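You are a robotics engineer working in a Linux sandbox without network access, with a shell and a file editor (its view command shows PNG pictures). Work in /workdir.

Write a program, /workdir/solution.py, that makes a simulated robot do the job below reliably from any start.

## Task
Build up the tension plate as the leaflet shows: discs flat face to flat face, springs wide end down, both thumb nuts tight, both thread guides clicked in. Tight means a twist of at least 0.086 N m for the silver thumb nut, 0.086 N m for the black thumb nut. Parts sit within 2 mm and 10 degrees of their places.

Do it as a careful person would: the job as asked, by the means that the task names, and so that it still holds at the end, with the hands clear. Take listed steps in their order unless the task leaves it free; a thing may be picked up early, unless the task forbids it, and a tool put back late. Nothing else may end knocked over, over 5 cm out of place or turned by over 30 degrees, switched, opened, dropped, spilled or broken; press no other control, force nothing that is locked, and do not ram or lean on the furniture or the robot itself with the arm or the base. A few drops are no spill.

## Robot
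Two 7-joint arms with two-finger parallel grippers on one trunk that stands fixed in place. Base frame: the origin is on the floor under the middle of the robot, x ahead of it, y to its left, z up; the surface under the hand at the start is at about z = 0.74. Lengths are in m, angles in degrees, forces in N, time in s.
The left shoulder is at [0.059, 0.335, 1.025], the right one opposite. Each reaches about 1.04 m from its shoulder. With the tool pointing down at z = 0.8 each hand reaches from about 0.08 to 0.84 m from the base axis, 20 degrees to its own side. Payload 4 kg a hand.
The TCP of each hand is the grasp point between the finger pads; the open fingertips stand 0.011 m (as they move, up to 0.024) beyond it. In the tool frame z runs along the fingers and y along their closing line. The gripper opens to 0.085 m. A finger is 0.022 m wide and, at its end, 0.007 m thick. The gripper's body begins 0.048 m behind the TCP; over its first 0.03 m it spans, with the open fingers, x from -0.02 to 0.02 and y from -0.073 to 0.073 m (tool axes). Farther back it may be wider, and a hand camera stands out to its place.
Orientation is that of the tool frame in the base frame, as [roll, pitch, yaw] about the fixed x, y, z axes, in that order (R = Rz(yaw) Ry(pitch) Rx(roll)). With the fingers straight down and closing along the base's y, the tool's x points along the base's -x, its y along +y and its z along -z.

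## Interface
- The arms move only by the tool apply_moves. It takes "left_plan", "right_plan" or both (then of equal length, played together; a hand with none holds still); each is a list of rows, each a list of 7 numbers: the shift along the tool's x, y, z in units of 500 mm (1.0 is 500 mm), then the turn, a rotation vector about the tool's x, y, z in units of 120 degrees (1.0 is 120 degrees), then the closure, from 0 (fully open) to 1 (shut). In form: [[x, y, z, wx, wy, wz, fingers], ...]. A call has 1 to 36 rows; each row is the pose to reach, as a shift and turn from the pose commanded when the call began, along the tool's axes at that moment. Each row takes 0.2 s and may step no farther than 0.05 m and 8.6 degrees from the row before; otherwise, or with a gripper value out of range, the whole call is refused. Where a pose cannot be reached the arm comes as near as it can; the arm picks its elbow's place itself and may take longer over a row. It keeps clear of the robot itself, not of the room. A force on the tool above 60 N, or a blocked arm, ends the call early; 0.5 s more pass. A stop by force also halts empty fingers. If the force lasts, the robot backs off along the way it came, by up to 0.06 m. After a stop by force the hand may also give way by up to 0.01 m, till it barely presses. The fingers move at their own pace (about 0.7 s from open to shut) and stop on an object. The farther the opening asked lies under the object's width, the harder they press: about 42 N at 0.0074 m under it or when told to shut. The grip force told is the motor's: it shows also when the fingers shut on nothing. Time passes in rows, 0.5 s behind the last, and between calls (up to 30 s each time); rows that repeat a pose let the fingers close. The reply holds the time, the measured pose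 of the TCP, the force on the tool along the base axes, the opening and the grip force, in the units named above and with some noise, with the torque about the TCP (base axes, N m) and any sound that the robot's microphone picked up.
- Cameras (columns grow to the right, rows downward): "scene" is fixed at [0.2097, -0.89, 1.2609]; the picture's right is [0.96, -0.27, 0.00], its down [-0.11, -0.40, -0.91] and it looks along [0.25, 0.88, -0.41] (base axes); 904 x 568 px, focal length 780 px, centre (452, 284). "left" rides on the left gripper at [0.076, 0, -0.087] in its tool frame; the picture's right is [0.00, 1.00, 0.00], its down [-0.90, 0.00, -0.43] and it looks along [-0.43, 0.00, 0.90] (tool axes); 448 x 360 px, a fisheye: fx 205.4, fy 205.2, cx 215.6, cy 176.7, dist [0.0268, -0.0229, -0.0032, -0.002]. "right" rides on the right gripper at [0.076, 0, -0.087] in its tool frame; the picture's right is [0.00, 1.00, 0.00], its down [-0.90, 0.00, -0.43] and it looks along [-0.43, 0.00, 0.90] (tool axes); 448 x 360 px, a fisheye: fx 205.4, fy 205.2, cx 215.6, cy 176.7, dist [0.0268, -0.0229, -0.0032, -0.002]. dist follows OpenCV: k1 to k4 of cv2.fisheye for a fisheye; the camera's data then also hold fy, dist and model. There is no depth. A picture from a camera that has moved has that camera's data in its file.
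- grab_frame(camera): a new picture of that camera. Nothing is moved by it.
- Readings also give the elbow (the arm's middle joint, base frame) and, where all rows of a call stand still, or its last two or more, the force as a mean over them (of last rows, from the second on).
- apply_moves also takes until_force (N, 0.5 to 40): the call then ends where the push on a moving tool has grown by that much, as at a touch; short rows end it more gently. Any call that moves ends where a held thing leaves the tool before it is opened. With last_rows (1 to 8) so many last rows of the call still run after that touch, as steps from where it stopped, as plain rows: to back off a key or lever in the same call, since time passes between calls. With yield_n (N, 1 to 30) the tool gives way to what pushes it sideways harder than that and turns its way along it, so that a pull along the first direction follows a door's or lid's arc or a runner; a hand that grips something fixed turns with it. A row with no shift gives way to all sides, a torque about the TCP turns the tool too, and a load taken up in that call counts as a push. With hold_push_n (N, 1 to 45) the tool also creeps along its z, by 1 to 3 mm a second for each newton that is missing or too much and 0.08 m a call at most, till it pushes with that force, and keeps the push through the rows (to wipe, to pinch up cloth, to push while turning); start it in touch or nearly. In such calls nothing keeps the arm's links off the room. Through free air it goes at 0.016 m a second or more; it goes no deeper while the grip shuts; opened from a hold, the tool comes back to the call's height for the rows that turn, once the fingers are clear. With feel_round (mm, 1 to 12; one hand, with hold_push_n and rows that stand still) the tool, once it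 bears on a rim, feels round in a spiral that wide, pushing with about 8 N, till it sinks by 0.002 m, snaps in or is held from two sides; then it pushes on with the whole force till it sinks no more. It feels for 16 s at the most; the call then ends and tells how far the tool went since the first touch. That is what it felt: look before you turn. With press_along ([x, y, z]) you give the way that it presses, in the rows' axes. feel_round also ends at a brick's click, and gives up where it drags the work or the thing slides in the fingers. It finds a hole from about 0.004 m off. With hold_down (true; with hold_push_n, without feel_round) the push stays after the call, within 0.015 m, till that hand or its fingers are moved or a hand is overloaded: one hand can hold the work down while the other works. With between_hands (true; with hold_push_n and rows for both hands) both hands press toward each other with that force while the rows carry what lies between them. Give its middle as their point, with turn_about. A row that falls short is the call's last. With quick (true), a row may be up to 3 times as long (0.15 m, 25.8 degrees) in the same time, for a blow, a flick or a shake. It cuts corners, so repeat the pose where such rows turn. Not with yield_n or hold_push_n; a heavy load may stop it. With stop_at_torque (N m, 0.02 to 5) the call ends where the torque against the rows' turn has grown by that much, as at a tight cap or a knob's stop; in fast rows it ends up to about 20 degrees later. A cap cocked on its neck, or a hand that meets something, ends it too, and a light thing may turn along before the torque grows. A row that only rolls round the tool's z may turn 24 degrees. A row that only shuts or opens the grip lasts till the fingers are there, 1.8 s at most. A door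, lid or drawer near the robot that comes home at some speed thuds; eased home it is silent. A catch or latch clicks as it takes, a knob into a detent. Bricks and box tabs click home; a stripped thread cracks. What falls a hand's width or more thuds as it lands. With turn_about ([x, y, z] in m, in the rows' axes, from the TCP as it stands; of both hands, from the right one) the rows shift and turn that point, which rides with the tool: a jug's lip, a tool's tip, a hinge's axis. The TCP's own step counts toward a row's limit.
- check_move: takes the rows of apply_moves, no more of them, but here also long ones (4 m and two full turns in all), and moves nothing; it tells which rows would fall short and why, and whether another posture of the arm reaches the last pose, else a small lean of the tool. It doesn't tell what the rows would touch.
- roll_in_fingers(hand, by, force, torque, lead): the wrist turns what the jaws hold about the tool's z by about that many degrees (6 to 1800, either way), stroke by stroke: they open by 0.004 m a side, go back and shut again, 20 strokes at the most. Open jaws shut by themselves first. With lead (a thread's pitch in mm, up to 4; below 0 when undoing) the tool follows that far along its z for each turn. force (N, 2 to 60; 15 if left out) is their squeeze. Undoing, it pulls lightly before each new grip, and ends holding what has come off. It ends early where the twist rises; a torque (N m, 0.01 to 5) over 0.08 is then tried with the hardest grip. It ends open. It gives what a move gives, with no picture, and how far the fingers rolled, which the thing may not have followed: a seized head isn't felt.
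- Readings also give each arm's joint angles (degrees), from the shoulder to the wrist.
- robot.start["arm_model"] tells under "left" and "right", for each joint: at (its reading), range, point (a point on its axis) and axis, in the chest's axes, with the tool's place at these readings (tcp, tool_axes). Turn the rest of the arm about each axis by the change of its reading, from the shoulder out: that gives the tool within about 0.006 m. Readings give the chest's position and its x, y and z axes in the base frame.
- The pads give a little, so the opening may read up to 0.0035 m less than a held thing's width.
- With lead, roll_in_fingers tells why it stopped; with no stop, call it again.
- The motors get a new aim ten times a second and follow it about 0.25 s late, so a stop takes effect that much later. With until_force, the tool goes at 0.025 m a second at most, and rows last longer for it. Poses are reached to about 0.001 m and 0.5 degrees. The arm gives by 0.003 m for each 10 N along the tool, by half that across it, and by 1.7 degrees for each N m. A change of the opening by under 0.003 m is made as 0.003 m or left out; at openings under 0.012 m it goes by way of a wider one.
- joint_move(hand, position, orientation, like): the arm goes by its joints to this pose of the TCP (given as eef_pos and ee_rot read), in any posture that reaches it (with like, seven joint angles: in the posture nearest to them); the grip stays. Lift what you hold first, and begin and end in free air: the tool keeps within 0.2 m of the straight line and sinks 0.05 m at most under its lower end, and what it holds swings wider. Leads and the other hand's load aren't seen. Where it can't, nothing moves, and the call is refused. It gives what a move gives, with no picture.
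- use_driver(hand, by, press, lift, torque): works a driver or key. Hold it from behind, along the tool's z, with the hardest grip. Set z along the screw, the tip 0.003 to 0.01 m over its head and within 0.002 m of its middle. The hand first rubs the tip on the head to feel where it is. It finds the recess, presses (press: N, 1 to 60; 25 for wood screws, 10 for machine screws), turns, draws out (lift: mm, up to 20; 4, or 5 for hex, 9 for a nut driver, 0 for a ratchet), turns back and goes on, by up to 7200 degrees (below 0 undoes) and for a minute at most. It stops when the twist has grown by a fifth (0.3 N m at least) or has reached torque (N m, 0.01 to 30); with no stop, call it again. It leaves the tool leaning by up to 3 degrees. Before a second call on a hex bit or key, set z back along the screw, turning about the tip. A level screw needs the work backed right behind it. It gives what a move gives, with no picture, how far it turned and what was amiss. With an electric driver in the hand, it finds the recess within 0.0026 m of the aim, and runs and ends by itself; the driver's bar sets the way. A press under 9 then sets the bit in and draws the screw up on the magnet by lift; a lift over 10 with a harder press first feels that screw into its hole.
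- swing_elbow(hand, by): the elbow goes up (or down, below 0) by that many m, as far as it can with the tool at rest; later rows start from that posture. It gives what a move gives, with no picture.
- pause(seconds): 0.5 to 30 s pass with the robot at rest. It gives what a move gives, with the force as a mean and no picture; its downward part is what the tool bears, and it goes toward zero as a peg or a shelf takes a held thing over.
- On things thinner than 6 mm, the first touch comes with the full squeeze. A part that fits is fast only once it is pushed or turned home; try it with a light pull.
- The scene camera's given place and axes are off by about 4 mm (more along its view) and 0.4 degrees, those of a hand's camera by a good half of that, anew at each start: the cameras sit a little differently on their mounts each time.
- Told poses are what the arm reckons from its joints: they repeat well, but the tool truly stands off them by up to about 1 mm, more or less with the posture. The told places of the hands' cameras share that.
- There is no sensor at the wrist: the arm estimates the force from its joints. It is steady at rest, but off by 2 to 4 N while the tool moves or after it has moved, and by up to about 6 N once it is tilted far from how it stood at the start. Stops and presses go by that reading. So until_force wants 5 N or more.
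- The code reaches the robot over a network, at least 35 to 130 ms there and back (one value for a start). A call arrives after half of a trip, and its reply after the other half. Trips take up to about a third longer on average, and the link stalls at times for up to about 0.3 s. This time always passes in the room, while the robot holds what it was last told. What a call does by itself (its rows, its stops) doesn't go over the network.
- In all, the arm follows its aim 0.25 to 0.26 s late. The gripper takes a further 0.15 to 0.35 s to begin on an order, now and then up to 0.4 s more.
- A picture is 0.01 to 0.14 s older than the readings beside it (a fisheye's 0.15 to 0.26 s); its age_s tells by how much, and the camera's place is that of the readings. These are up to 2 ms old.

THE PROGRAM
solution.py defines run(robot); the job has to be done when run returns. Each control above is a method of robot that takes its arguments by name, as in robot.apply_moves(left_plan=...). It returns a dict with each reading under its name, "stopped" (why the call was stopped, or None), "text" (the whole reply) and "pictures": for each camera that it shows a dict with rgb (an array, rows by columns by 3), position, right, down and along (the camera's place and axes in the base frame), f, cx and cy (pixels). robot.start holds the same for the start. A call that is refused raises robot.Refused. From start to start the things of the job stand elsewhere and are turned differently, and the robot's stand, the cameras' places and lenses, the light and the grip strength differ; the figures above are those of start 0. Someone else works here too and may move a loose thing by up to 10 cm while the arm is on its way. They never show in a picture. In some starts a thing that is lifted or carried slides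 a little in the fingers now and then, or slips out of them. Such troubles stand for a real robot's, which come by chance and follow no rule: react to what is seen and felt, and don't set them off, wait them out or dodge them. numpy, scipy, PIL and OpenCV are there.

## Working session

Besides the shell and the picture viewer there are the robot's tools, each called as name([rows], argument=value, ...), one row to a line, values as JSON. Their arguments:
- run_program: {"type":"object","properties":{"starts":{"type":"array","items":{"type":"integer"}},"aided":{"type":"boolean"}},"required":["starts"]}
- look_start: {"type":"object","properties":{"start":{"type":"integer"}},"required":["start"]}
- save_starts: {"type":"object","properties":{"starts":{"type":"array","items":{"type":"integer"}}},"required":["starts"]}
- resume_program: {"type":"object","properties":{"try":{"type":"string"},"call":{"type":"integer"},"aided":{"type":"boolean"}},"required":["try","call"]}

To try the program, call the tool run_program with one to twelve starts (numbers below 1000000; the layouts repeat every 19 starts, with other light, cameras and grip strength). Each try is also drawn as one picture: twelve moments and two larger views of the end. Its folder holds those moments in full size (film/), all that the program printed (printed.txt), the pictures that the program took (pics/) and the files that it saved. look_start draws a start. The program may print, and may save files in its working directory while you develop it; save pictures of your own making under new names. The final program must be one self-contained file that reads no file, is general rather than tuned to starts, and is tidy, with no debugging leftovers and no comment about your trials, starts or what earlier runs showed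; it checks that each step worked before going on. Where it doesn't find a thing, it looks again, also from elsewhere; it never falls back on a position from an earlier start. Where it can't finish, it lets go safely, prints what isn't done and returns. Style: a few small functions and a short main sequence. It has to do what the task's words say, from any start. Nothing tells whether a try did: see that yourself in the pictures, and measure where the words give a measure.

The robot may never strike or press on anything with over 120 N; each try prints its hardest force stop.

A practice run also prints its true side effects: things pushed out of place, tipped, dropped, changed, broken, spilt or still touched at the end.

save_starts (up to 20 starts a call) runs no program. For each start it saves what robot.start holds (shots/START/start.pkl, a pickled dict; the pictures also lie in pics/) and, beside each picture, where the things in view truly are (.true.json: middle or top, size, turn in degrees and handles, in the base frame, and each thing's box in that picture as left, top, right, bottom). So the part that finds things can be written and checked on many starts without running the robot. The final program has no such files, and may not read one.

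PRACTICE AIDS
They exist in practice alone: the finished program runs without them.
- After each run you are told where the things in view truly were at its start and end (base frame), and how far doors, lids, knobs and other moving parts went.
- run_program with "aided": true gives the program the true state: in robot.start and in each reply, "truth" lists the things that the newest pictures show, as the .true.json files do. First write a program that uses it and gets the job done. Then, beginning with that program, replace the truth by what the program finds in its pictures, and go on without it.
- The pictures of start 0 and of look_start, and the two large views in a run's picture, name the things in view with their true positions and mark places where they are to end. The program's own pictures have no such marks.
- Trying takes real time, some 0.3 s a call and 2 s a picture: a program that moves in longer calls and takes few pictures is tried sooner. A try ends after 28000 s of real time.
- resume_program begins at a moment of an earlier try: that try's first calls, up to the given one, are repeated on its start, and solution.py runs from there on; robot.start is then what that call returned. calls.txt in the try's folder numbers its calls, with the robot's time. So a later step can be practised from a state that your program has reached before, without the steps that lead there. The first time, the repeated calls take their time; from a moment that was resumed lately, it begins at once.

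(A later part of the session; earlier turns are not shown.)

```bash
cd /workdir && cat src/40_bench.py src/50_parts.py
```

```text
# ---------------------------------------------------------------- the plate, the boards and the leaflet

PLATE_TOP = 34.0
WALL = 210
LEAFLET_LEAN = about("y", 14)
PEGS = grid([-30], [84, 28, -28, -84], [22])
BOLTS = grid([-35, 35], [-74, 74], [10.5])


@dataclass(frozen=True)
class Post:
    """A post or a hole on the plate's middle line, with the height of its mouth and its thread's pitch."""
    name: str
    y: float
    top: float
    pitch: float = 0.0


MAIN, PRE = Post("main post", -33, 82, 1.0), Post("pre-tension post", 33, 68, 0.8)
RIGHT_HOLE, LEFT_HOLE = Post("right hole", -82, PLATE_TOP), Post("left hole", 82, PLATE_TOP)


def contrast(views, images, frames, inside, outside):
    """For each frame (x, y, yaw): how much higher the images are at a pattern's inside points than outside."""
    angles = np.radians(frames[:, 2:])
    total = np.zeros(len(frames))
    for view, image in zip(views, images):
        means, shares = [], []
        for x, y, z in (inside.T, outside.T):
            points = np.stack([frames[:, :1] + x * np.cos(angles) - y * np.sin(angles),
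                               frames[:, 1:2] + x * np.sin(angles) + y * np.cos(angles), z + 0 * angles], -1)
            value, shown = np.moveaxis(view.sample(np.dstack([image * view.free, view.free]), points), -1, 0)
            means.append(value.sum(1) / (shown.sum(1) + 1e-6))
            shares.append(shown.mean(1))
        total += (means[0] - means[1]) * np.minimum(*shares)
    return total / len(views)


def fit_pattern(name, views, images, ranges, inside, outside):
    """The frame within the ranges of x, y and yaw where a pattern shows best, sought on ever finer grids."""
    frames, step = grid(*ranges), np.array([r[1] - r[0] for r in ranges], float)
    for _ in range(6):
        scores = np.concatenate([contrast(views, images, frames[i:i + 4000], inside, outside)
                                 for i in range(0, len(frames), 4000)])
        best, step = frames[scores.argmax()], step / 2
        frames = best + grid(*[range(-2, 3)] * 3) * step
    LOG(name, best, scores.max())
    if scores.max() < 0.1:
        raise Trouble(f"the {name} was not found")
    return Frame.flat(*best)


def darkness(view):
    return np.clip(-2 * view.tone[..., 0] - 0.6, 0, 1)


def find_plate(views):
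    """The plate, by the dark ledge of its base between the light table and the light top."""
    along = np.linspace(-81, 81, 12)
    around = np.vstack([grid([-51], along, [0]), grid([-24], along, [34]), grid([-42, -38, -34, -30], [-91, 91], [0])])
    return fit_pattern("plate", views, [darkness(v) for v in views],
                       (range(-140, 200, 4), range(-240, 240, 8), range(-10, 11, 5)), grid([-42, -37, -32], along, [8]), around)


def find_hole(view, place, reach):
    """The middle of the small dark hole near a place on the plate's top, or None."""
    steps = np.arange(-reach - 5, reach + 5, 0.25)
    points = (place + grid(steps, steps, [0])).reshape(len(steps), len(steps), 3)
    patch = view.sample(view.rgb, points).mean(2)
    around = cv2.resize(ndimage.median_filter(patch[::4, ::4], 11), patch.shape)
    inner = np.linalg.norm(points - place, axis=-1) < reach
    centre = points[inner][(blur(patch, 5) / (around + 1))[inner].argmin()]
    for _ in range(3):
        distance = np.linalg.norm(points - centre, axis=-1)
        rim = (distance > 3.8) & (distance < 5)
        level = np.median(patch[rim])
        weight = np.clip(0.85 * level - patch, 0, None) * (distance < 3.8) + 1e-9 * (distance < 1)
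        centre = np.average(points.reshape(-1, 3), 0, weight.ravel())
    clean = patch[rim].std() < 0.12 * level and patch[distance < 1].mean() < 0.7 * level
    return centre if clean and view.shows(points[rim]).all() else None


def fit_mount(hand, views, reach, table=None):
    """Sets the camera's mount and the hand's frame of the plate so that all views agree on the plate's two holes."""
    found = [(view, hole, find_hole(view, hole, reach)) for view in views for hole in grid([0], [RIGHT_HOLE.y, LEFT_HOLE.y], [PLATE_TOP])]
    found = [(view, hole, view.project(centre)) for view, hole, centre in found if centre is not None]
    if len(found) < 6:
        raise Trouble("the plate's holes were not seen well enough")

    def errors(x):
        hand.mount, hand.plate = x[:6], Frame.flat(*x[6:])
        for view in views:
            view.remount(hand.mount, hand.plate)
        return np.concatenate([view.project(hole) - pixel for view, hole, pixel in found]
                              + [x[:3] / 20, x[3:6] / 2, [2 * (x[9] - (table or x[9]))]])
    start = np.r_[hand.mount, hand.plate.origin[:2], 0, hand.plate.origin[2]]
    e = errors(optimize.least_squares(errors, start, loss="soft_l1", f_scale=0.3).x)
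    LOG("calib", hand.name, len(found), hand.mount, hand.plate.origin, hand.plate.axes[1, 0] * 57.3, e[:-7].std())
    hand.take_up()


def calibrate(hand):
    """Looks at the plate from all sides and touches its top, to learn where it is for this arm; gives the views."""
    hand.other.park()
    views = []
    for x, y, z, yaw, tilt in ((-40, 0, 140, 0, 0), (-10, 45, 115, 0, 0), (-10, -45, 115, 0, 0), (0, 0, 125, 0, 25),
                               (-60, 0, 120, 45, 0), (-60, 0, 130, 135, 0), (-60, 0, 125, 180, 0), (-40, 0, 125, 180, -25),
                               (-30, 0, 130, 90, 0)):
        hand.follow([Pose(np.array([x, y * hand.side, z], float), yaw * hand.side, tilt)])
        views.append(hand.look())
    fit_mount(hand, views, 9)
    touch = Pose(UP * (PLATE_TOP + fingertip(0)), 90 * hand.side)
    hand.opening = 0
    hand.go(touch.moved(UP * 70), touch.moved(UP * 8))
    hand.lower(touch.moved(UP * -8))
    table = hand.plate.origin[2] + hand.tool.origin[2] - touch.place[2]
    hand.go(touch.moved(UP * 80))
    hand.fingers(FULL_OPEN)
    fit_mount(hand, views, 3, table if abs(table - hand.plate.origin[2]) < 3 else None)
    return views


def find_board(views, side):
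    """A peg board, by the outline of its warm wood."""
    def outline(x, y):
        return np.vstack([grid([-x, x], np.linspace(-100, 100, 9), [10]), grid(np.linspace(-48, 48, 5), [-y, y], [10])])
    wood = [np.clip(5 * (v.tone[..., 1] - v.tone[..., 2]) - 0.6, 0, 1) for v in views]
    return fit_pattern("peg board", views, wood, (range(-200, 130, 10), side * np.arange(60, 480, 12), range(-48, 49, 8)),
                       np.vstack([outline(56, 108), outline(50, 102)]), np.vstack([outline(60, 112), outline(66, 118)]))


def find_leaflet(views):
    """The foot of the leaning leaflet, by the two dark bars of its view from above."""
    def on_sheet(ups, alongs):
        return grid([0], alongs, ups) @ LEAFLET_LEAN.T
    bars = np.linspace(-163, -41, 8)
    paper = np.vstack([on_sheet([10, 34, 64, 89], bars), on_sheet([18, 21, 24, 74, 78, 81] * 2, [-174, -30])])
    return fit_pattern("leaflet", views, [darkness(v) for v in views],
                       (range(50, 130, 4), range(-130, 130, 8), range(-12, 13, 3)), on_sheet([18, 24, 74, 81], bars), paper)


class Bench:
    """The things on the table that a hand has to keep clear of."""

    def __init__(self, boards, leaflet):
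        self.parts = []
        self.top = Box((-28, -97, 26), (28, 97, PLATE_TOP))
        self.floors = [Box((-45, -85, -9), (45, 85, 8)), Box((-18, -60, -9), (18, 60, 32))]
        self.floors += [Box((-58, -110, -9), (58, 110, 10), board) for board in boards]
        self.leaflet = Box((-1, -213, -99), (200, 213, 310), Frame(leaflet.origin, leaflet.axes @ LEAFLET_LEAN))
        self.borders = np.vstack([box.borders for box in (self.top, self.leaflet, *self.floors)]
                                 + [bolt + np.stack([ring(4.6, 0), np.roll(ring(4.6, 0), 1, 0)], 1) for bolt in BOLTS])
        self.pegs = np.vstack([board.outer(PEGS) for board in boards])
        self.pillars = [(0, post.y, 4.5, post.top) for post in (MAIN, PRE)] + [(x, y, 4.5, z) for x, y, z in BOLTS]
        self.pillars += [(x, y, 7, 26) for x, y, _ in [*self.pegs, *(board.outer([30, -28, 0]) for board in boards)]]
        self.relief = np.zeros((800, 1400), np.float32)
        for box in self.floors:
            corners = box.frame.outer((np.array(box.high) - 2.5) * [[1, 1, 0], [1, -1, 0], [-1, -1, 0], [-1, 1, 0]])
            cv2.fillPoly(self.relief, [np.int32(corners[:, 1::-1] + [700.5, 400.5])], box.high[2])
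        for x, y, _ in self.pegs:
            cv2.circle(self.relief, (round(y) + 700, round(x) + 400), 5, 20, -1)

    def height(self, points):
        """The height of what bears a thing at these points, leaving out the plate's overhanging top."""
        return self.relief[(points[..., 0] + 400.5).astype(int).clip(0, 799), (points[..., 1] + 700.5).astype(int).clip(0, 1399)]

    def hides(self, points, eye):
        return np.any([box.hides(points, eye) for box in (self.top, self.leaflet, *self.floors)], 0)

    def gap(self, points, but=None):
        """How far each point is from the nearest thing, leaving out what stands at one place."""
        pillars = np.array(self.pillars + [part.pillar for part in self.parts])
        if but is not None:
            pillars = pillars[np.linalg.norm(pillars[:, :2] - but[:2], axis=1) > 7]
        aside = np.linalg.norm(points[:, None, :2] - pillars[:, :2], axis=2) - pillars[:, 2]
        return np.min([points[:, 2], WALL - points[:, 0], np.maximum(aside, points[:, 2:] - pillars[:, 3]).min(1),
                       *(box.gap(points) for box in (self.top, self.leaflet, *self.floors))], 0)


# ---------------------------------------------------------------- the parts and how they look

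class Kind:
    """A round part, by the corners (radius, height) of its section and its tone against the table with a tolerance.

    The pads take it at the height of its waist, with their tips at best this deep beyond it.
    """

    def __init__(self, name, section, tone, spread, waist, depth):
        self.name, self.tone, self.spread, self.depth = name, tone, spread, depth
        self.width, self.height = np.max(section, 0) * [2, 1]
        self.size = max(self.width, self.height)
        self.corners, self.waist = np.array(section) - [0, self.height / 2], waist - self.height / 2
        self.two_ended = set(map(tuple, self.corners)) != set(map(tuple, self.corners * [1, -1]))
        self.sides = np.roll(self.corners, -1, 0) - self.corners
        self.rims = np.vstack([ring(*corner) for corner in self.corners if corner[0]])
        self.body = cv2.erode(cv2.fillPoly(np.zeros((400, 200), np.uint8), [np.int32(self.corners * 10 + [0, 200])], 1), None)

    def holds(self, points):
        return lookup(self.body, np.stack([np.hypot(points[..., 0], points[..., 1]) * 10, points[..., 2] * 10 + 200], -1)) > 0

    def outline(self, toward):
        """As seen from a direction in its xz plane: points on its edges, their directions, and how well each shows."""
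        points, ways = [self.rims], [unit(np.cross(UP, self.rims))]
        for start, side in zip(self.corners, self.sides):
            cosine, count = side[0] * toward[2] / (side[1] * toward[0] + 1e-9), int(abs(side[1]) / 2.5)
            for sign in (-1, 1) if count and start[0] and abs(cosine) < 1 else ():
                spokes = np.array([[cosine, sign * np.sqrt(1 - cosine ** 2), 0], UP])
                points.append((start + (np.arange(count)[:, None] + 0.5) / count * side) @ spokes)
                ways.append(np.tile(unit(side @ spokes), (count, 1)))
        points, ways = np.vstack(points), np.vstack(ways)
        hidden = self.holds(points[:, None] + np.arange(0.5, 30, 0.5)[:, None] * toward).any(1)
        return points, ways, ~hidden * np.linalg.norm(np.cross(ways, toward), axis=1)

    def skin(self, view):
        """Points spread over the face that it shows along a frame's z."""
        across = np.linspace(-0.5, 0.5, 13) * self.size
        rays = (grid(across, across, np.arange(20, -20, -0.25)) @ view.T).reshape(169, -1, 3)
        inside = self.holds(rays)
        hits = rays[np.arange(169), inside.argmax(1)][inside.any(1)]
        return 0.85 * hits[np.linspace(0, len(hits) - 1, 16).astype(int)]

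    @cached_property
    def looks(self):
        """Tables of its outline and skin for every fifth degree between its axis and the line of sight."""
        views = [about("y", angle + 0.01) for angle in range(0, 181, 5)]
        outlines = [self.outline(view @ UP) for view in views]
        keep = min(max((weights > 0).sum() for *_, weights in outlines), min(len(weights) for *_, weights in outlines))
        rows = [[a[np.argsort(-outline[2])[:keep]] for a in outline] + [self.skin(view)] for outline, view in zip(outlines, views)]
        return [np.array(column, np.float32) for column in zip(*rows)]


def washer(bore, radius, height):
    return [(bore, 0), (radius, 0), (radius, height), (bore, height)]


def dish(bore, flat, radius):
    return [(bore, 0), (flat, 0), (radius, 4.1), (flat - 0.7, 2), (bore, 2)]


def beehive(foot, head, height):
    return [(foot - 1.2, 0), (foot, 0), ((foot + head) / 2 + 0.6, height / 2), (head, height), (head - 1.2, height)]


def nut(bore, boss, radius):
    return [(bore, 0), (boss, 0), (boss, 3), (radius, 3), (radius, 17), (bore, 17)]


SHADE = 0.5
BLUE, RED = ((-0.85, -0.4, 0.5), (0.3, 0.12, 0.12)), ((-1, 1.05, -0.05), (0.3, 0.2, 0.12))
WHITE, BRASS = ((-0.15, 0.01, -0.01), (0.25, 0.05, 0.05)), ((-0.7, 0.2, -0.75), (0.3, 0.1, 0.2))
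STEEL, WIRE = ((-0.25, -0.03, 0.03), (0.25, 0.06, 0.06)), ((-0.95, -0.04, 0.05), (0.27, 0.1, 0.1))
BLACK = (-1.25, -0.02, 0.04), (0.25, 0.06, 0.06)

SPACER = Kind("blue spacer barrel", washer(3.4, 12, 10), *BLUE, 5, 3.5)
GUIDE = Kind("thread guide", [(0, 0), (2, 0), (2, 8), (6.5, 8), (6.5, 10.8), (4, 12.5), (6.5, 14.2), (6.5, 26), (0, 26)],
             *WHITE, 20, 5)
RED_FELT = Kind("red felt washer", washer(3.4, 10, 5), *RED, 2.5, 4.5)
WHITE_FELT = Kind("white felt washer", washer(2.9, 7.5, 5), *WHITE, 2.5, 4.5)
LARGE_DISC = Kind("large tension disc", dish(3.4, 12.2, 15.1), *STEEL, 3.8, 4.5)
SMALL_DISC = Kind("small tension disc", dish(2.9, 9.2, 11.5), *STEEL, 3.8, 4.5)
LARGE_SEAT = Kind("large spring seat", washer(3.4, 10, 5), *BRASS, 2.5, 4.5)
SMALL_SEAT = Kind("small spring seat", washer(3.2, 7.5, 5.2), *BRASS, 2.5, 4.5)
LARGE_SPRING = Kind("large beehive spring", beehive(9.2, 6, 18), *WIRE, 4, 3)
SMALL_SPRING = Kind("small beehive spring", beehive(7.2, 4.9, 14), *WIRE, 4, 3)
BLACK_NUT = Kind("black thumb nut", nut(3, 8.5, 13.6), *BLACK, 10, 7)
SILVER_NUT = Kind("silver thumb nut", nut(2.8, 6.5, 10.5), *STEEL, 10, 7)
NUTS = [BLACK_NUT, SILVER_NUT]
ON_PEGS = [RED_FELT, LARGE_SEAT, SMALL_SEAT, LARGE_DISC, SMALL_DISC, WHITE_FELT]
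SEARCH_ORDER = ON_PEGS + [SPACER, BLACK_NUT, LARGE_SPRING, SMALL_SPRING, SILVER_NUT, GUIDE]


@dataclass(eq=False)
class Part:
    """A part as it was seen: its middle, the way from its foot to its head, and how well the pictures bore it out."""
    kind: Kind
    centre: np.ndarray
    axis: np.ndarray
    score: float = 0.0

    @property
    def rims(self):
        return self.centre + self.kind.rims @ basis(self.axis)

    @cached_property
    def pillar(self):
        """An upright cylinder round it: x, y, radius and top."""
        return (*self.centre[:2], np.linalg.norm((self.rims - self.centre)[:, :2], axis=1).max() + 1, self.rims[:, 2].max())

    def overlaps(self, other):
        return np.linalg.norm((self.centre - other.centre)[:2]) < 0.42 * (self.kind.size + other.kind.size)

    def into(self, frame):
        return replace(self, centre=frame.inner(self.centre), axis=self.axis @ frame.axes)

    def out_of(self, frame):
        return replace(self, centre=frame.outer(self.centre), axis=frame.axes @ self.axis)


def basis(axes, toward=(0.8, 0.6, 0.01)):
    """For each axis, the rows x, y, z of a frame with z along it and x as near as may be to a direction."""
    side = unit(np.cross(axes, toward))
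    return np.stack([np.cross(side, axes), side, axes], -2)


def match(kind, views, bench, centres, axes):
    """How well the pictures show a kind in poses: for each of the axes, a row of centres that lie close together."""
    middle, edge, tone, total, seen = centres.mean(1), 0, 0, 20, 1e-6
    for view in views:
        toward = unit(view.eye - middle)
        row = np.round(np.degrees(np.arccos(dot(toward, axes).clip(-1, 1))) / 5).astype(int)
        points, ways, weights, skin = (table[row] for table in kind.looks)
        frames = basis(axes, toward)
        points, skin = middle[:, None] + points @ frames, middle[:, None] + skin @ frames
        shown = weights * view.shows(points) * ~bench.hides(points, view.eye)
        pixels = view.project(points)
        u, v = np.moveaxis(unit(view.project(points + 0.1 * ways @ frames) - pixels), -1, 0)
        normals = np.float32(np.stack([v * v - u * u, -2 * u * v], -1) * shown[..., None])
        shifts = np.float32(view.project(centres) - view.project(middle)[:, None])[:, :, None]
        edge += np.einsum("nskc,nkc->ns", lookup(view.edges(bench), np.float32(2 * pixels + 0.5)[:, None] + 2 * shifts), normals) / 1000
        total += (0.7 * shown + 0.3 * weights).sum(1, keepdims=True)
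        shown = np.float32(view.shows(skin) & ~bench.hides(skin, view.eye))
        tone += np.einsum("nskc,nk->nsc", lookup(view.tone, np.float32(view.project(skin))[:, None] + shifts), shown)
        seen += shown.sum(1)[:, None, None]
    DEBUG[:] = edge / total, tone / seen
    off = (tone / seen - kind.tone) / kind.spread
    off[..., 0] *= np.where(off[..., 0] < 0, SHADE, 1)
    return edge / total - 0.04 * (off ** 2).sum(-1)


def best_pose(kind, scores, centres, axes):
    n, s = np.unravel_index(scores.argmax(), scores.shape)
    part = Part(kind, centres[n, s], axes[n], scores[n, s])
    part.edge, part.tone = DEBUG[0][n, s], DEBUG[1][n, s]
    return part


def resting(kind, bench, places, axes):
    """For each axis, the centres of a kind that is set down at the places."""
    rims = np.float32(kind.rims[::2] @ basis(axes))[:, None]
    lift = (bench.height(rims + np.float32(places)[:, None]) - rims[..., 2]).max(-1)
    on_plate = (np.abs(places[:, :2]) < bench.top.high[:2]).all(1)
    return places * [1, 1, 0] + np.where(on_plate, PLATE_TOP - rims[..., 2].min(-1), lift)[..., None] * UP


def directions(tilts, step):
    return np.array([about("z", yaw) @ about("y", tilt) @ UP for tilt in tilts
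                     for yaw in np.linspace(0, 360, max(1, round(360 / step * np.sin(np.radians(tilt)))), endpoint=False)])


def refine(part, views, bench, turns, rounds):
    """The best pose near a part's; its axis may turn in none, one or both of heading and tilt."""
    for level in range(rounds):
        spin = np.array([UP, unit(np.cross(UP, part.axis))])
        steps = grid(*[(-1, 0, 1) if k < turns else (0,) for k in range(2)]) * 7 / 1.5 ** level
        axes = Rotation.from_rotvec(steps @ spin, degrees=True).apply(part.axis)
        centres = resting(part.kind, bench, part.centre + grid(range(-2, 3), range(-2, 3), [0]) * 0.7 / 1.8 ** level, axes)
        part = best_pose(part.kind, match(part.kind, views, bench, centres, axes), centres, axes)
    return part


def fit_part(kind, views, bench, near, reach, axes, turns, rounds, seeds=1):
    """The best pose of a kind at rest near a place, refined from the most promising of the axes."""
    shifts = grid(*[np.arange(-(reach // 1.5), reach // 1.5 + 1) * 1.5] * 2, [0])
    centres = resting(kind, bench, near + shifts[np.linalg.norm(shifts, axis=1) <= reach], axes)
    scores = match(kind, views, bench, centres, axes)
    starts = [Part(kind, centres[n, scores[n].argmax()], axes[n], scores[n].max()) for n in np.argsort(-scores.max(1))[:seeds]]
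    return max((refine(part, views, bench, turns, rounds) for part in starts), key=lambda part: part.score)


def fit_level(kind, views, bench, near, reach, rounds, lying):
    """The best pose on its side or on an end."""
    if lying:
        return fit_part(kind, views, bench, near, reach, directions([90], 15), 1, rounds, rounds + 1)
    return fit_part(kind, views, bench, near, reach, np.array([UP, -UP][:1 + kind.two_ended]), 0, rounds, 2)


def fit_any(kind, views, bench, near, reach):
    """A guide on its side and anything else standing, unless the pictures clearly show it otherwise."""
    usual = fit_level(kind, views, bench, near, reach, 5, kind is GUIDE)
    other = fit_part(kind, views, bench, near, reach, directions(range(0, 181 if kind.two_ended else 91, 18), 20), 2, 4, 6)
    slant = np.degrees(abs(np.diff(np.arccos(np.clip([other.axis[2], usual.axis[2]], -1, 1)))[0]))
    other.score -= 1 if slant < 8 else 0.1 if slant < 30 else 0.04
    return max(usual, other, key=lambda part: part.score)


def fit_on_post(step, views, bench):
    """The part of a step where it shows best on its post: at its place, unless it is clearly higher up."""
    def best(heights):
        centres = np.array([grid([-0.6, 0, 0.6], step.post.y + np.array([-0.6, 0, 0.6]), [z]) for z in heights])
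        axes = np.tile(UP * step.sense, (len(heights), 1))
        return best_pose(step.kind, match(step.kind, views, bench, centres, axes), centres, axes)
    seated = best(step.height + np.arange(-1, 1.1, 0.5))
    higher = best(np.arange(step.height + 2.5, step.post.top + step.kind.height / 2 + 1, 0.7))
    return higher if higher.score > max(seated.score + 0.05, 0.2) else seated


def busy_spots(views, bench):
    """Places where edges of many directions meet, as they do at a part but not along a border."""
    places, total, weight = grid(np.arange(-214, WALL - 6, 2), np.arange(-580, 580, 2), [10]), 0, 1e-3
    for view in views:
        edges = cv2.resize(view.edges(bench), None, fx=0.5, fy=0.5, interpolation=cv2.INTER_AREA) * view.free[..., None] / 1000
        strength = np.clip(np.linalg.norm(edges, axis=2) - 0.2, 0, None)
        mixed = blur(strength, 5) - np.linalg.norm(blur(unit(edges) * strength[..., None], 5), axis=2)
        share = unit(view.eye - places)[:, 2] ** 6
        near = share > 0.05
        share[~near] = 0
        share[near] *= view.shows(places[near]) & ~bench.leaflet.hides(places[near], view.eye)
        weight = weight + share
        share[near] *= view.sample(mixed, places[near])
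        total = total + share
    busy, spots = total / weight, []
    places, busy = places[busy > 0.14], busy[busy > 0.14]
    while len(places):
        spots.append(places[busy.argmax()])
        far = np.linalg.norm(places - spots[-1], axis=1) > 13
        places, busy = places[far], busy[far]
    return spots


def best_views(views, bench, place):
    clear = [view for view in views if view.shows(place) and not bench.hides(place + 4 * UP, view.eye)]
    return sorted(clear, key=lambda view: np.linalg.norm(view.eye - place))[:4]


def distinct(parts):
    """The parts, best first, without those that overlap a better one."""
    kept = []
    for part in sorted(parts, key=lambda part: -part.score):
        if not any(map(part.overlaps, kept)):
            kept.append(part)
    return kept


def sightings(kind, views, bench, spots, reach, lying):
    """Where among the spots the pictures may show a kind, best first."""
    seen = [(spot, best_views(views, bench, spot)) for spot in spots]
    rough = distinct(fit_level(kind, near, bench, spot, reach, 0, lying) for spot, near in seen if near)
    seen = [(part.centre, best_views(views, bench, part.centre) or views) for part in rough[:8] if part.score > 0]
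    return distinct(fit_level(kind, near, bench, spot, 4, 3, lying) for spot, near in seen)


DEBUG = [0, 0]
```

```bash
cd /workdir && cat src/60_grips.py src/70_moves.py
```

```text
# ---------------------------------------------------------------- room for the hand, close looks and grips

LAYING_TILTS = -62, 30


def shell(low, high, spacing):
    """Points all over the outside of a block."""
    points = grid(*[np.linspace(a, b, int(np.ceil((b - a) / spacing)) + 1) for a, b in zip(low, high)])
    return points[(np.isclose(points, low) | np.isclose(points, high)).any(1)]


@cache
def hand_points(inner, outer):
    """Points on the hand in its tool frame, with the fingers anywhere between two openings."""
    tip, a, b = fingertip(inner), inner / 2, outer / 2
    finger = np.vstack([shell((-10, a, tip - 1), (10, b + 7, tip), 5), shell((-11, a, tip - 30), (11, b + 8.5, tip - 2), 6),
                        shell((-14, b, tip - 45), (14, b + 22, tip - 30), 12),
                        shell((-20, b, tip - 65), (20, min(b + 40, 75), tip - 45), 20),
                        shell((-20, 0, -85), (20, min(b + 56, 76), tip - 65), 20)])
    barrel = [ring(10, 0)[::2] * (4.3 if z > -250 else 6) + UP * z for z in range(-82, -380, -25)]
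    return np.vstack([finger, finger * [1, -1, 1], *barrel, shell((-56, -21, -128), (-38, 21, -82), 20),
                      shell((40, -16, -120), (100, 16, -81), 16), shell((38, -48, -163), (71, 48, -135), 20)])


def room(bench, pose, inner, outer, but=None):
    """The least gap between the hand in a pose and the things around it."""
    return bench.gap(pose.frame.outer(hand_points(round(inner), round(outer))), but).min()


def travel(hand, bench, pose, opening):
    """Takes the empty hand to a pose with an opening, straight where there is room; tells whether it got there."""
    hand.other.park()
    if hand.read("joint angles")[5] < 0:
        hand.park()
    openings = sorted([hand.opening, opening])
    straight = all(room(bench, p, *openings) > 6 for p in [hand.pose] + line(hand.pose, pose, 12))
    corners = [pose] if straight else detour(hand.pose, pose)
    if not straight and opening != hand.opening:
        hand.go(corners[0])
    hand.opening = opening
    return hand.follow(corners)


def lookouts(hand, bench, place):
    """Poses with room from which the camera has a place in its picture, each with the way to the camera and its worth."""
    spots = place + np.vstack([ring(8, 0), ring(3, 4)])
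    for yaw, (ahead, aside), back in product((90, 45, 135, 180, 0, 225), ((76, 0), (30, 65), (30, -65), (0, 0), (110, 0)), (0, 50)):
        poses = (Pose(place * [1, 1, 0] + about("z", yaw * hand.side) @ [ahead, aside, height] - [back, 0, 0], yaw * hand.side)
                 for height in (50, 75, 110, 150))
        pose = next((pose for pose in poses if room(bench, pose, FULL_OPEN, FULL_OPEN) > 12), None)
        if pose:
            eye = pose.frame.outer(CAMERA)
            x, y, z = unit((place - eye) @ pose.frame.axes)
            if -0.6 < x < 0.35 and abs(y) < 0.6:
                worth = np.mean(~bench.hides(spots, eye)) ** 2 / np.linalg.norm(eye - place) * (1 - abs(yaw - 90) / 500)
                yield pose, unit(eye - place), worth


def look_closely(hand, bench, place):
    """Four views of a place: near, unhidden and from different sides."""
    options, chosen = list(lookouts(hand, bench, place)), []
    for _ in range(4 if options else 0):
        chosen.append(max(options, key=lambda o: o[2] * min([np.linalg.norm(o[1] - other[1]) + 0.1 for other in chosen] + [0.55])))
    views = []
    hand.park()
    for pose, *_ in sorted(chosen, key=lambda option: abs(option[0].yaw - 45 * hand.side)):
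        travel(hand, bench, pose, FULL_OPEN)
        views.append(hand.look())
    return views


@dataclass
class Grip:
    """How to take a part: the pose, the width it has there, the opening to come with, and the way out and in."""
    pose: Pose
    width: float
    opening: float
    way: np.ndarray


def way_out(bench, part, pose, width, opening):
    """A direction along which the hand has room to come in and to leave with the part, or None."""
    least = min(bench.gap(part.rims, part.centre).min(), 1) - 0.3
    slants = [(0, 0), (0.4, 0), (-0.4, 0), (0, 0.4), (0, -0.4), (0.9, 0), (-0.9, 0)]
    for way in [-pose.frame.axes[:, 2]] + [unit(np.array([*slant, 1])) for slant in slants]:
        shifts = [way * 4, way * 8, way * 13, way * 25, way * 25 + UP * 25, way * 25 + UP * 70]
        if all(bench.gap(part.rims + shift, part.centre).min() > least and
               room(bench, pose.moved(shift), width, opening, part.centre) > 1 for shift in shifts):
            return way


def grips(hand, bench, part, options):
    """The grips with room for the hand, best first, from options (cost, angles, offset and depth in the pads)."""
    kind, reached = part.kind, {}
    for _, angles, offset, depth, play in sorted((cost + 1.5 * (7 - play), *rest, play)
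                                                 for cost, *rest in options for play in (7, 4, 2.5)):
        axes = Pose(None, *angles).frame.axes
        width, waist = (kind.height, 0) if abs(axes[:, 1] @ part.axis) > 0.7 else (kind.width, kind.waist)
        middle = part.centre + waist * part.axis
        pose = Pose(middle - axes @ [offset, 0, fingertip(width) - depth], *angles)
        opening = 2 * (np.abs((part.rims - middle) @ axes[:, 1]).max() + play)
        if reached.get(angles, True) and room(bench, pose, width, opening + play, part.centre) > 0.7:
            way = way_out(bench, part, pose, width, opening + play)
            if way is not None:
                reached[angles] = hand.reaches(detour(hand.pose, pose.moved(25 * way)) + [pose])
                if reached[angles]:
                    yield Grip(pose, width, opening, way)


def overview(hand, turn):
    """Views of the table on this hand's side; each turn has its own stations."""
    yaw, ahead, aside = ((90, 0, 0), (120, -25, 45), (65, 10, -45))[turn % 3]
    views, stations = [], [Pose(np.array([x + ahead, (y + aside) * hand.side, 150.0]), yaw * hand.side)
                           for x, row in ((10, 1), (-130, -1)) for y in (-40, 100, 240, 380, 500)[::row]]
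    hand.other.park()
    hand.park()
    hand.follow(detour(hand.pose, stations[0]))
    hand.opening = FULL_OPEN
    for pose in stations:
        hand.follow([pose])
        views.append(hand.look())
    return views


def straight_options(hand, part, offsets):
    """Ways to take a standing part from straight above."""
    depths = np.arange(part.kind.depth, 0.9, -0.7)
    return [(abs(yaw - 90) / 20 + 2 * abs(offset) + 3 * (depths[0] - depth), (yaw * hand.side, 0), offset, depth)
            for yaw, offset, depth in product(range(0, 271, 15), offsets, depths)]


def heading(axis):
    return np.degrees(np.arctan2(axis[1], axis[0]))


def guide_options(hand, part):
    """Ways to take a lying guide so that a quarter turn of the hand, camera up, stands it on its pin."""
    yaw = hand.side * (((heading(part.axis) + 180) * hand.side + 20) % 360 - 20)
    return [(abs(tilt - 25), (yaw, tilt), offset, depth) for tilt, offset, depth in ((25, 2, 2.2), (33, 4, 2.2), (42, 6, 2.5))]


def standing_tilt(kind, axis, sense):
    """The tilt at which a hand would hold a part the right way up, given its axis in the tool's frame."""
    x, _, z = axis * (sense if kind.two_ended else -np.sign(axis[2]) or 1)
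    return -np.degrees(np.arctan2(x, -z))


def laying_tilt(kind, axis, sense):
    """The tilt at which a hand would hold a part as it is best taken from the table."""
    if abs(axis[1]) > 0.7:
        return 0
    tilt = standing_tilt(kind, axis, sense)
    return tilt % 180 - 90 if kind is GUIDE else tilt


def any_options(hand, part, sense):
    """Ways to take a part that lies badly; better those that leave the least to do once it is set down."""
    options = []
    for angles in product(hand.side * np.arange(0, 281, 10), range(-50, 41, 10), (0, -12, 12, -24, 24)):
        (yaw, tilt, lean), axis = angles, part.axis @ Pose(None, *angles).frame.axes
        askew = np.degrees(np.arcsin(min(abs(axis[1]), 1)))
        if 22 < askew < 72:
            continue
        wanted = laying_tilt(part.kind, axis, sense)
        cost = min(askew, 90 - askew) + 0.25 * abs(tilt) + 0.6 * abs(lean) + abs(yaw - 110 * hand.side) / 30
        cost += 0.8 * abs(wanted - np.clip(wanted, *LAYING_TILTS)) + 0.1 * abs(wanted)
        cost += (askew > 45) * (12 if part.kind is GUIDE else 80)
        options += [(cost + 1.5 * abs(offset) + 12 * (1 - share), angles, offset, share * part.kind.depth)
                    for offset, share in product((0, -4, 4, -7, 7), (1, 0.7, 0.35))]
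    return options


# ---------------------------------------------------------------- taking parts and fitting them

@dataclass(eq=False)
class Step:
    """A kind of part, the height at which its middle is to end, where, and whether head up (1) or head down (-1)."""
    kind: Kind
    height: float
    post: Post
    sense: int = 1

    @property
    def place(self):
        return np.array([0, self.post.y, self.height], float)

    def __str__(self):
        return f"{'lower ' * (self.sense < 0)}{self.kind.name} at the {self.post.name}"


STEPS = [Step(SPACER, 39, MAIN), Step(GUIDE, 39, RIGHT_HOLE), Step(GUIDE, 39, LEFT_HOLE),
         Step(WHITE_FELT, 36.5, PRE), Step(RED_FELT, 46.5, MAIN),
         Step(LARGE_DISC, 48.5, MAIN, -1), Step(SMALL_DISC, 38.5, PRE, -1), Step(SMALL_DISC, 43, PRE), Step(LARGE_DISC, 53, MAIN),
         Step(LARGE_SEAT, 55, MAIN), Step(SMALL_SEAT, 45, PRE), Step(SMALL_SPRING, 54.5, PRE), Step(LARGE_SPRING, 66.5, MAIN),
         Step(BLACK_NUT, 83.5, MAIN), Step(SILVER_NUT, 69.5, PRE)]


def fitting_options(hand, part, step):
    """Ways to take a part from which it can be fitted at once."""
    if part.kind is GUIDE and abs(part.axis[2]) < 0.3:
        return guide_options(hand, part) if hand.side * step.post.y > 0 else []
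    upright = part.axis[2] * step.sense if part.kind.two_ended else abs(part.axis[2])
    return straight_options(hand, part, (0,) if part.kind in NUTS + [GUIDE] else (0, -2.5, 2.5)) if upright > 0.99 else []


def pick(hand, bench, part, grip):
    """Takes the part and lifts it clear."""
    above = grip.pose.moved(25 * grip.way)
    if not travel(hand, bench, above, grip.opening):
        raise Trouble(f"the {part.kind.name} was not reached")
    if not hand.lower(grip.pose):
        hand.follow([above])
        raise Trouble(f"the fingers met something beside the {part.kind.name}")
    hand.fingers(0)
    LOG("width", hand.width, grip.width)
    if not grip.width - 4 < hand.width < grip.width + 1.5:
        hand.fingers(grip.opening)
        hand.follow([above])
        raise Trouble(f"the fingers did not close on the {part.kind.name}")
    held = part.into(grip.pose.frame)
    ends = abs(held.axis[1]) > 0.7
    hand.held = replace(held, centre=held.centre * [1, 0, 1], axis=unit(held.axis * ([0, 1, 0] if ends else [1, 0, 1])))
    bench.parts = [other for other in bench.parts if not other.overlaps(part)]
    hand.go(above, step=8)


def carrying(hand, centre, yaw, tilt):
    """The pose that brings the middle of the held part to a place."""
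    if not hand.held:
        raise Trouble(f"the {hand.name} hand lost its part")
    return Pose(centre - Pose(np.zeros(3), yaw, tilt).frame.outer(hand.held.centre), yaw, tilt)


def retreat(pose):
    back = pose.moved(-30 * pose.frame.axes[:, 2])
    return [back, back.moved(UP * 20)]


def release(hand, play=4):
    """Opens the fingers a little and draws them back."""
    hand.fingers(hand.width + 2 * play)
    hand.held = None
    hand.follow(retreat(hand.pose), 15)


def free_places(bench):
    """Places on the table with room all round, those in front of the plate's middle first."""
    places = sorted(grid(range(-170, 41, 10), range(-300, 301, 10), [0]), key=lambda p: np.hypot(p[0] + 100, 1.5 * p[1]))
    around = np.vstack([ring(radius, 4) for radius in (1, 15, 32)])[::3]
    return (place for place in places if bench.gap(place + around).min() > 3.9)


def set_down(hand, bench, step):
    """Lays the held part on a free place, as nearly as can be the way that the step wants it."""
    held, width = hand.held, hand.width
    tilt = np.clip(laying_tilt(held.kind, held.axis, step.sense), *LAYING_TILTS)

    def awkward(yaw):
        lying = heading(Pose(None, yaw, tilt).frame.axes @ held.axis)
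        return abs(yaw - 90 * hand.side) + 3 * (held.kind is GUIDE) * max(abs((lying - 110 * np.sign(step.post.y)) % 360 - 180), 50)
    for place, yaw in product(islice(free_places(bench), 0, 80, 4), sorted(hand.side * np.arange(0, 271, 15), key=awkward)[:7]):
        pose = carrying(hand, place, yaw, tilt)
        fingers = pose.frame.outer(hand_points(round(width), round(width) + 8))
        pose = pose.moved(UP * max(0.2 - held.out_of(pose.frame).rims[:, 2].min(), 1 - fingers[:, 2].min()))
        way = detour(hand.pose, pose.moved(UP * 10))
        if room(bench, pose, width, width + 12) > 0.5 and hand.reaches(way + [pose] + retreat(pose)):
            hand.go(*way)
            hand.lower(pose)
            laid = held.out_of(hand.tool)
            release(hand)
            bench.parts.append(replace(laid, score=1))
            return
    raise Trouble(f"no free place was found for the {held.kind.name}")


def bring_over(hand, bench, step):
    """Carries the held part upright to just over its post or hole; gives the pose in which its foot is level with the mouth."""
    mouth = np.array([0, step.post.y, step.post.top + step.kind.height / 2])
    tilt = standing_tilt(step.kind, hand.held.axis, step.sense)
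    for _ in range(2):
        for level in (carrying(hand, mouth, yaw * hand.side, tilt) for yaw in (90, 105, 120, 75, 135, 180)):
            way, low = detour(hand.pose, level.moved(UP * 30)), level.moved(UP * -8)
            if room(bench, level, hand.width, hand.width + 10, mouth) > 4 and hand.reaches(way + [low] + retreat(low)):
                LOG("over", level.yaw, tilt)
                hand.go(*way)
                hand.go(level.moved(UP * 4), step=10)
                KEEP("held", (STEPS.index(step), hand.held.centre, hand.held.axis, hand.tool.origin, hand.tool.axes), [hand.look()])
                return level
        hand.park()
    raise Trouble(f"the {step.post.name} is out of the {hand.name} hand's reach")


def sink(hand, step, level, depth, least):
    """Lowers the held part that far, feeling round wherever it catches before the least depth."""
    for _ in range(4):
        hand.lower(replace(hand.pose, place=np.r_[hand.pose.place[:2], level.place[2] - depth]), 8)
        LOG("sunk", level.place[2] - hand.tool.origin[2], "of", depth)
        if hand.held and level.place[2] - hand.tool.origin[2] < least:
            hand.play([hand.pose] * 3, hold_push_n=6, feel_round=3, press_along=list(-UP @ hand.aim.axes))
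            LOG("felt", level.place[2] - hand.tool.origin[2], hand.tool.origin[:2] - level.place[:2])
        if not hand.held:
            raise Trouble(f"the {step.kind.name} slipped out of the fingers")
        if level.place[2] - hand.tool.origin[2] >= least:
            return
    raise Trouble(f"the {step} did not go on")


def fit_ring(hand, bench, step):
    level = bring_over(hand, bench, step)
    beyond = fingertip(step.kind.width) - hand.held.centre[2] - step.kind.height / 2
    depth = step.post.top - step.height + step.kind.height / 2 - max(beyond + 1.5, 0.5)
    sink(hand, step, level, depth, min(depth - 2, 19))
    release(hand)


def fit_guide(hand, bench, step):
    sink(hand, step, bring_over(hand, bench, step), 7, 4)
    release(hand, 5.5)
    click_in(hand, bench, step)


def click_in(hand, bench, step):
    """Presses the standing guide with the shut fingertips till it is heard to snap or is felt to be home."""
    home = Pose(step.place + UP * (GUIDE.height / 2 + fingertip(0)), 90 * hand.side)
    travel(hand, bench, home.moved(UP * 45), 0)
    for force in (20, 30):
        hand.go(home.moved(UP * 12))
        hand.follow([home.moved(UP * -12)], 2, until_force=force)
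        snapped, proud = "snap" in hand.reply["text"], hand.tool.origin[2] - home.place[2]
        LOG("proud", proud, snapped)
        if snapped:
            break
    hand.go(home.moved(UP * 50))
    if not snapped and not -2 < proud < 0.6:
        raise Trouble(f"the {step} did not click in")


def fit_nut(hand, bench, step):
    sink(hand, step, bring_over(hand, bench, step), 4, 0.7)
    hand.held = None
    tighten(hand, step)


def tighten(hand, step):
    """Runs the nut between the fingers down its post till it takes well over the twist that is asked."""
    start = hand.tool.origin[2]
    for _ in range(7):
        stopped = hand.call("roll_in_fingers", by=1800, lead=step.post.pitch, torque=0.2, force=25)["stopped"]
        LOG("nut", start - hand.tool.origin[2], hand.tool.origin)
        hand.opening = hand.width
        if stopped:
            break
        hand.go(replace(hand.pose, place=np.r_[0, step.post.y, hand.pose.place[2]]))
    release(hand, 0)
    if "torque asked for" not in (stopped or ""):
        raise Trouble(f"the {step} did not come tight")


def tighten_again(hand, bench, step, nut):
    """Takes hold of a nut that is on its post already, and tightens it."""
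    pose = Pose(nut.centre + UP * (nut.kind.waist + fingertip(nut.kind.width) - nut.kind.depth + 2), 90 * hand.side)
    if not (travel(hand, bench, pose.moved(UP * 35), nut.kind.width + 14) and hand.lower(pose)):
        raise Trouble(f"the {step} was not reached")
    tighten(hand, step)


def look_at_post(hand, bench, post):
    """Low views of a post from three sides."""
    views = []
    for yaw in (10, 35, 60):
        poses = (Pose(np.array([0, post.y, height]) - about("z", yaw * hand.side) @ [back, 0, 0], yaw * hand.side, 30)
                 for height, back in ((85, 25), (100, 25), (120, 20)))
        pose = next((pose for pose in poses if room(bench, pose, FULL_OPEN, FULL_OPEN) > 8), None)
        if pose:
            travel(hand, bench, pose, FULL_OPEN)
            views.append(hand.look())
    return views or [hand.look()]
```

```bash
cd /workdir && cat src/80_job.py dev_head.py lg.sh st.sh build.sh
```

```text
# ---------------------------------------------------------------- the job

class Job:
    """The two hands, what is known of the bench, and the steps that are left."""

    def __init__(self, robot):
        self.hands = right, left = [Hand(robot, name) for name in SIDES]
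        right.other, left.other = left, right
        self.todo, self.spare, self.post_views, self.bench, self.turn = list(STEPS), [], {}, None, 0
        self.mishaps = Trouble, robot.Refused

    def hands_for(self, place):
        """The hands that work at a place, the nearer first."""
        return sorted((hand for hand in self.hands if hand.side * place[1] > -150), key=lambda hand: -hand.side * place[1])

    def get_to_know(self):
        """Finds the plate, the boards, the leaflet and the parts."""
        for hand in self.hands:
            hand.plate = Frame.flat(*ROUGH_PLATE)
            hand.set_posture((260, 200, 320)[self.turn])
            hand.fingers(FULL_OPEN)
        rough = find_plate([hand.look() for hand in self.hands])
        for hand in self.hands:
            hand.plate = Frame(hand.plate.outer(rough.origin), rough.axes)
            hand.take_up()
        close, wide, boards = [], [], []
        for hand in self.hands:
            close.append(calibrate(hand))
            wide.append(overview(hand, self.turn))
            boards.append(find_board(wide[-1], hand.side))
        self.bench = Bench(boards, find_leaflet([views[k] for views in close for k in (1, 2, 3, 8)]))
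        KEEP("bench", (boards, self.bench.leaflet), sum(wide + close, []))
        self.take_stock(sum(wide + close, []))

    def take_stock(self, views):
        """Notes the likeliest places of the parts that are still loose, and spare ones."""
        bench, wanted = self.bench, [step.kind for step in self.todo]
        fitted = [Part(step.kind, step.place, UP) for step in STEPS if step not in self.todo]
        spots, found = busy_spots(views, bench), []
        for kind in sorted(set(wanted), key=SEARCH_ORDER.index):
            searches, seen = [(spots, 8, kind is GUIDE), (spots, 8, kind is not GUIDE)], []
            for search in [(bench.pegs, 3, False)] * (kind in ON_PEGS) + searches:
                if sum(part.score > 0.5 for part in seen) < wanted.count(kind):
                    seen = distinct(seen + [part for part in sightings(kind, views, bench, *search) if not any(map(part.overlaps, fitted))])
            for part in seen[:wanted.count(kind)]:
                spots = [s for s in spots if part.score < 0.55 or np.linalg.norm((s - part.centre)[:2]) > kind.width / 2 + 6]
            found += seen
            LOG("stock", kind.name, *(f"{p.centre} {p.axis[2]:.0f} {p.score:.2f} |" for p in seen[:4]))
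        bench.parts, self.spare = [], []
        for part in sorted(found, key=lambda part: -part.score):
            if part.score > 0.2 and part.kind in wanted and not any(map(part.overlaps, bench.parts)):
                wanted.remove(part.kind)
                bench.parts.append(part)
            elif part.score > 0.1 and not any(other.score > 0.55 and part.overlaps(other) for other in bench.parts):
                self.spare.append(part)

    def look_again(self):
        self.turn += 1
        views = [view for hand in self.hands for view in overview(hand, self.turn)]
        KEEP("again", None, views)
        self.take_stock(views)

    def inspect(self, guess):
        """What lies at a guessed place, from a close look: a part of the guessed kind, unless another kind fits better."""
        views = look_closely(self.hands_for(guess.centre)[0], self.bench, guess.centre)
        if not views:
            return guess
        fits = [fit_any(guess.kind, views, self.bench, guess.centre, 9)]
        if fits[0].score < 0.55:
            for other in (fits[0], fit_level(guess.kind, views, self.bench, guess.centre, 20, 1, guess.kind is GUIDE)):
                if np.linalg.norm((other.centre - guess.centre)[:2]) > 5:
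                    fits.append(fit_any(guess.kind, views, self.bench, other.centre, 8))
            centre = max(fits, key=lambda part: part.score).centre
            fits += [fit_level(kind, views, self.bench, centre, 4, 2, kind is GUIDE) for kind in {step.kind for step in self.todo} - {guess.kind}]
        part = max(fits, key=lambda part: part.score)
        LOG("inspect", guess.kind.name, guess.centre, f"{guess.score:.2f} ->", part.kind.name * (part.kind is not guess.kind), part.centre, part.axis, f"{part.score:.2f}")
        KEEP("close", (guess.kind.name, guess.centre, part.centre, part.axis, part.score), views)
        return part

    def locate(self, step):
        """The part for a step, as it lies now."""
        def rank(part):
            handy = part.centre[1] * step.post.y > 0 if step.kind is GUIDE else part.axis[2] * step.sense > 0.9
            return not handy, part.centre[2] > 19, -part.score
        for least in (0.28, 0.25, 0.22):
            guesses, best = sorted((part for part in self.bench.parts if part.kind is step.kind), key=rank), None
            for guess in guesses + [part for part in self.spare if part.kind is step.kind][:3]:
                part = self.inspect(guess)
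                self.bench.parts = [other for other in self.bench.parts if other is not guess]
                if part.score > least:
                    self.bench.parts = [other for other in self.bench.parts if not other.overlaps(part)] + [part]
                    if part.kind is step.kind and part.score > (best.score if best else 0):
                        best = part
                if best and best.score > 0.35:
                    break
            if best:
                return best
            self.look_again()
        raise Trouble(f"the {step.kind.name} was not found")

    def take(self, part, options):
        """Picks the part up in the best of the ways that options gives for a hand; gives that hand, or None."""
        for hand in self.hands_for(part.centre):
            for grip in grips(hand, self.bench, part, options(hand)):
                LOG("grip", hand.name, grip)
                pick(hand, self.bench, part, grip)
                return hand

    def fetch(self, step, part=None):
        """Takes the part for a step in the grip that it is fitted with, first laying it down anew where it lies badly."""
        for _ in range(5):
            part = part or self.locate(step)
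            if hand := self.take(part, lambda hand: fitting_options(hand, part, step)):
                return hand
            LOG("restage")
            if not (hand := self.take(part, lambda hand: any_options(hand, part, step.sense))):
                raise Trouble(f"there is no room to take the {step.kind.name}")
            set_down(hand, self.bench, step)
            part = None
        raise Trouble(f"the {step.kind.name} could not be stood up")

    def fit(self, step, begun):
        """Fetches and fits the step's part, or goes on with one that is on its post but not yet home."""
        hand = self.hands_for(step.place)[0]
        if step.kind is GUIDE:
            click_in(hand, self.bench, step) if begun else fit_guide(self.fetch(step), self.bench, step)
        elif step.kind in NUTS:
            tighten_again(hand, self.bench, step, begun) if begun else fit_nut(self.fetch(step), self.bench, step)
        else:
            fit_ring(self.fetch(step, begun), self.bench, step)

    def do(self, step):
        """Works at a step till its part has been felt to go home and is seen in its place."""
        hand, begun = self.hands_for(step.place)[0], None
        before = fit_on_post(step, self.post_views.get(step.post) or look_at_post(hand, self.bench, step.post), self.bench)
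        for _ in range(5):
            trouble = None
            try:
                self.fit(step, begun)
            except self.mishaps as mishap:
                trouble = mishap
                LOG("TROUBLE", trouble)
                self.let_go()
            self.post_views[step.post] = look_at_post(hand, self.bench, step.post)
            seen = fit_on_post(step, self.post_views[step.post], self.bench)
            KEEP("post", STEPS.index(step), self.post_views[step.post])
            LOG("post", f"{before.score:.2f} {seen.score:.2f} {seen.centre[2] - step.height:+.1f}")
            begun = seen if seen.score > max(before.score, 0) + (0.09 if trouble else 0.04) else None
            if begun and begun.centre[2] < step.height + 2 and not (trouble and step.kind in NUTS + [GUIDE]):
                self.bench.pillars.append(begun.pillar)
                return
            if not begun:
                self.look_again()
        raise trouble or Trouble(f"the {step} is not seen in its place")

    def work(self):
        while not self.bench:
            try:
                self.get_to_know()
            except self.mishaps as mishap:
                LOG("TROUBLE", mishap)
                self.turn += 1
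                if self.turn == 3:
                    raise
                self.clear_away()
        while self.todo:
            LOG("=====", self.todo[0])
            self.do(self.todo[0])
            self.todo.pop(0)

    def let_go(self):
        """Lays down what a hand still holds."""
        for hand in self.hands:
            if hand.held:
                set_down(hand, self.bench, self.todo[0])

    def clear_away(self):
        for action in (self.let_go, *(hand.park for hand in self.hands)):
            with suppress(*self.mishaps):
                action()


def run(robot):
    job = Job(robot)
    try:
        job.work()
    except job.mishaps as mishap:
        print(f"Stopped, because {mishap}. Not done:", "; ".join(map(str, job.todo[:2])))
    job.clear_away()

import pickle as _pk, time as _time, traceback as _tb
np.set_printoptions(precision=2, suppress=True, linewidth=200)
_LOGF = []
def LOG(*a):
    if not _LOGF: _LOGF.append(open("log.txt", "a"))
    print(*a, file=_LOGF[0], flush=True)
TRUTH = {}
LAST = []
class Spy:
    def __init__(s, r): s.r, s.start, s.Refused, s.n = r, r.start, r.Refused, 0
    def __getattr__(s, k):
        def f(**kw):
            s.n += 1; t = _time.time()
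            r = getattr(s.r, k)(**kw)
            for th in r.get("truth", []) or []: TRUTH[th["name"], tuple(th["centre"])] = th
            if r.get("truth"): LAST[:] = r["truth"]
            h = kw.get("hand") or ("left" if "left_plan" in kw else "right" if "right_plan" in kw else None)
            o = {a: b for a, b in kw.items() if "plan" not in a and a not in ("hand", "position", "orientation", "like", "press_along")}
            if k == "grab_frame": LOG(f"#{s.n} look", kw["camera"])
            elif h and h + "_eef_pos" in r:
                known = ("time", "left_", "right_", "chest", "left joints", "right joints")
                extra = " | ".join(l for l in r["text"].split("\n") if not l.startswith(known))
                LOG(f"#{s.n} t={r['time']} {k[:5]} {h[0]} n={len(kw.get(h+'_plan',[]))}", o or "", r[h + "_eef_pos"], r[h + "_ee_rot"], "F", r[h + "_force"], "w", r[h + "_width"], r[h + "_grip_force"], "j", [round(a) for a in r[h + "_joint angles"]], extra)
            else: LOG(f"#{s.n}", k, o, r["text"][:300].replace("\n", " | "))
            return r
        return f
def DUMP(name, obj): _pk.dump(obj, open(name + ".pkl", "wb"))
def RAW(views): return [(v.picture, v.tool, v.eye, v.axes) for v in views]
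_KEPT = [0]
def KEEP(tag, info, views):
    _KEPT[0] += 1
    DUMP(f"k{_KEPT[0]:03d}_{tag}", dict(info=info if tag != "bench" else ([(b.origin, b.axes) for b in info[0]], (info[1].frame.origin, info[1].frame.axes)), views=RAW(views), truth=list(LAST)))
if "run" in globals():
    _run = run
    def run(robot):
        try: _run(Spy(robot))
        except Exception: LOG(_tb.format_exc()); print(_tb.format_exc()[-200:])
        import resource; LOG("END cpu", _time.process_time(), "MB", resource.getrusage(0).ru_maxrss / 1000)
#!/bin/bash
# usage: lg.sh run [from-pattern] [lines]
grep -v -E '^#.*look|^stock|^calib|^peg|^plate|^leaflet' runs/$1/log.txt | awk '!/^#/ || /stopped|heard|joint/' | grep -v ' joint ' | sed -E 's/np.float64//g; s/array//g; s/; the commanded pose.*//; s/the force on the tool changed by as much as was asked/FORCE/; s/ j \[[^]]*\]//; s/([0-9]\.[0-9]{2})[0-9]{4,}/\1/g; s/ +/ /g; s/Grip\(pose=Pose\(place=//' | cut -c1-230
#!/bin/bash
# usage: st.sh NNN : one-line-per-event summary of a run
for d in $(ls -d runs/$1_* | sort -V); do
echo "${d#runs/}: $(grep -c '^post' $d/log.txt) posts, $(grep -c '^restage' $d/log.txt) restage, $(grep -c '^felt' $d/log.txt) felt, $(grep -c '^inspect' $d/log.txt) insp, $(ls $d | grep -c again) again, $(grep -c 'out of reach,' $d/log.txt) short, $(grep -c thud $d/log.txt) thud, t=$(grep -o '^#[0-9]* t=[0-9]*' $d/log.txt | tail -1) $(grep END $d/log.txt | cut -c1-13)"
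grep -E '^TROUBLE|Error' $d/log.txt | cut -c1-130 | sed 's/^/      /'
done
#!/bin/bash
# usage: build.sh [experiment file]
cd /workdir; cat src/*.py > lib.py; cat dev_head.py >> lib.py; cp lib.py solution.py; [ -n "$1" ] && cat "$1" >> solution.py; python3 -c "import solution"
```

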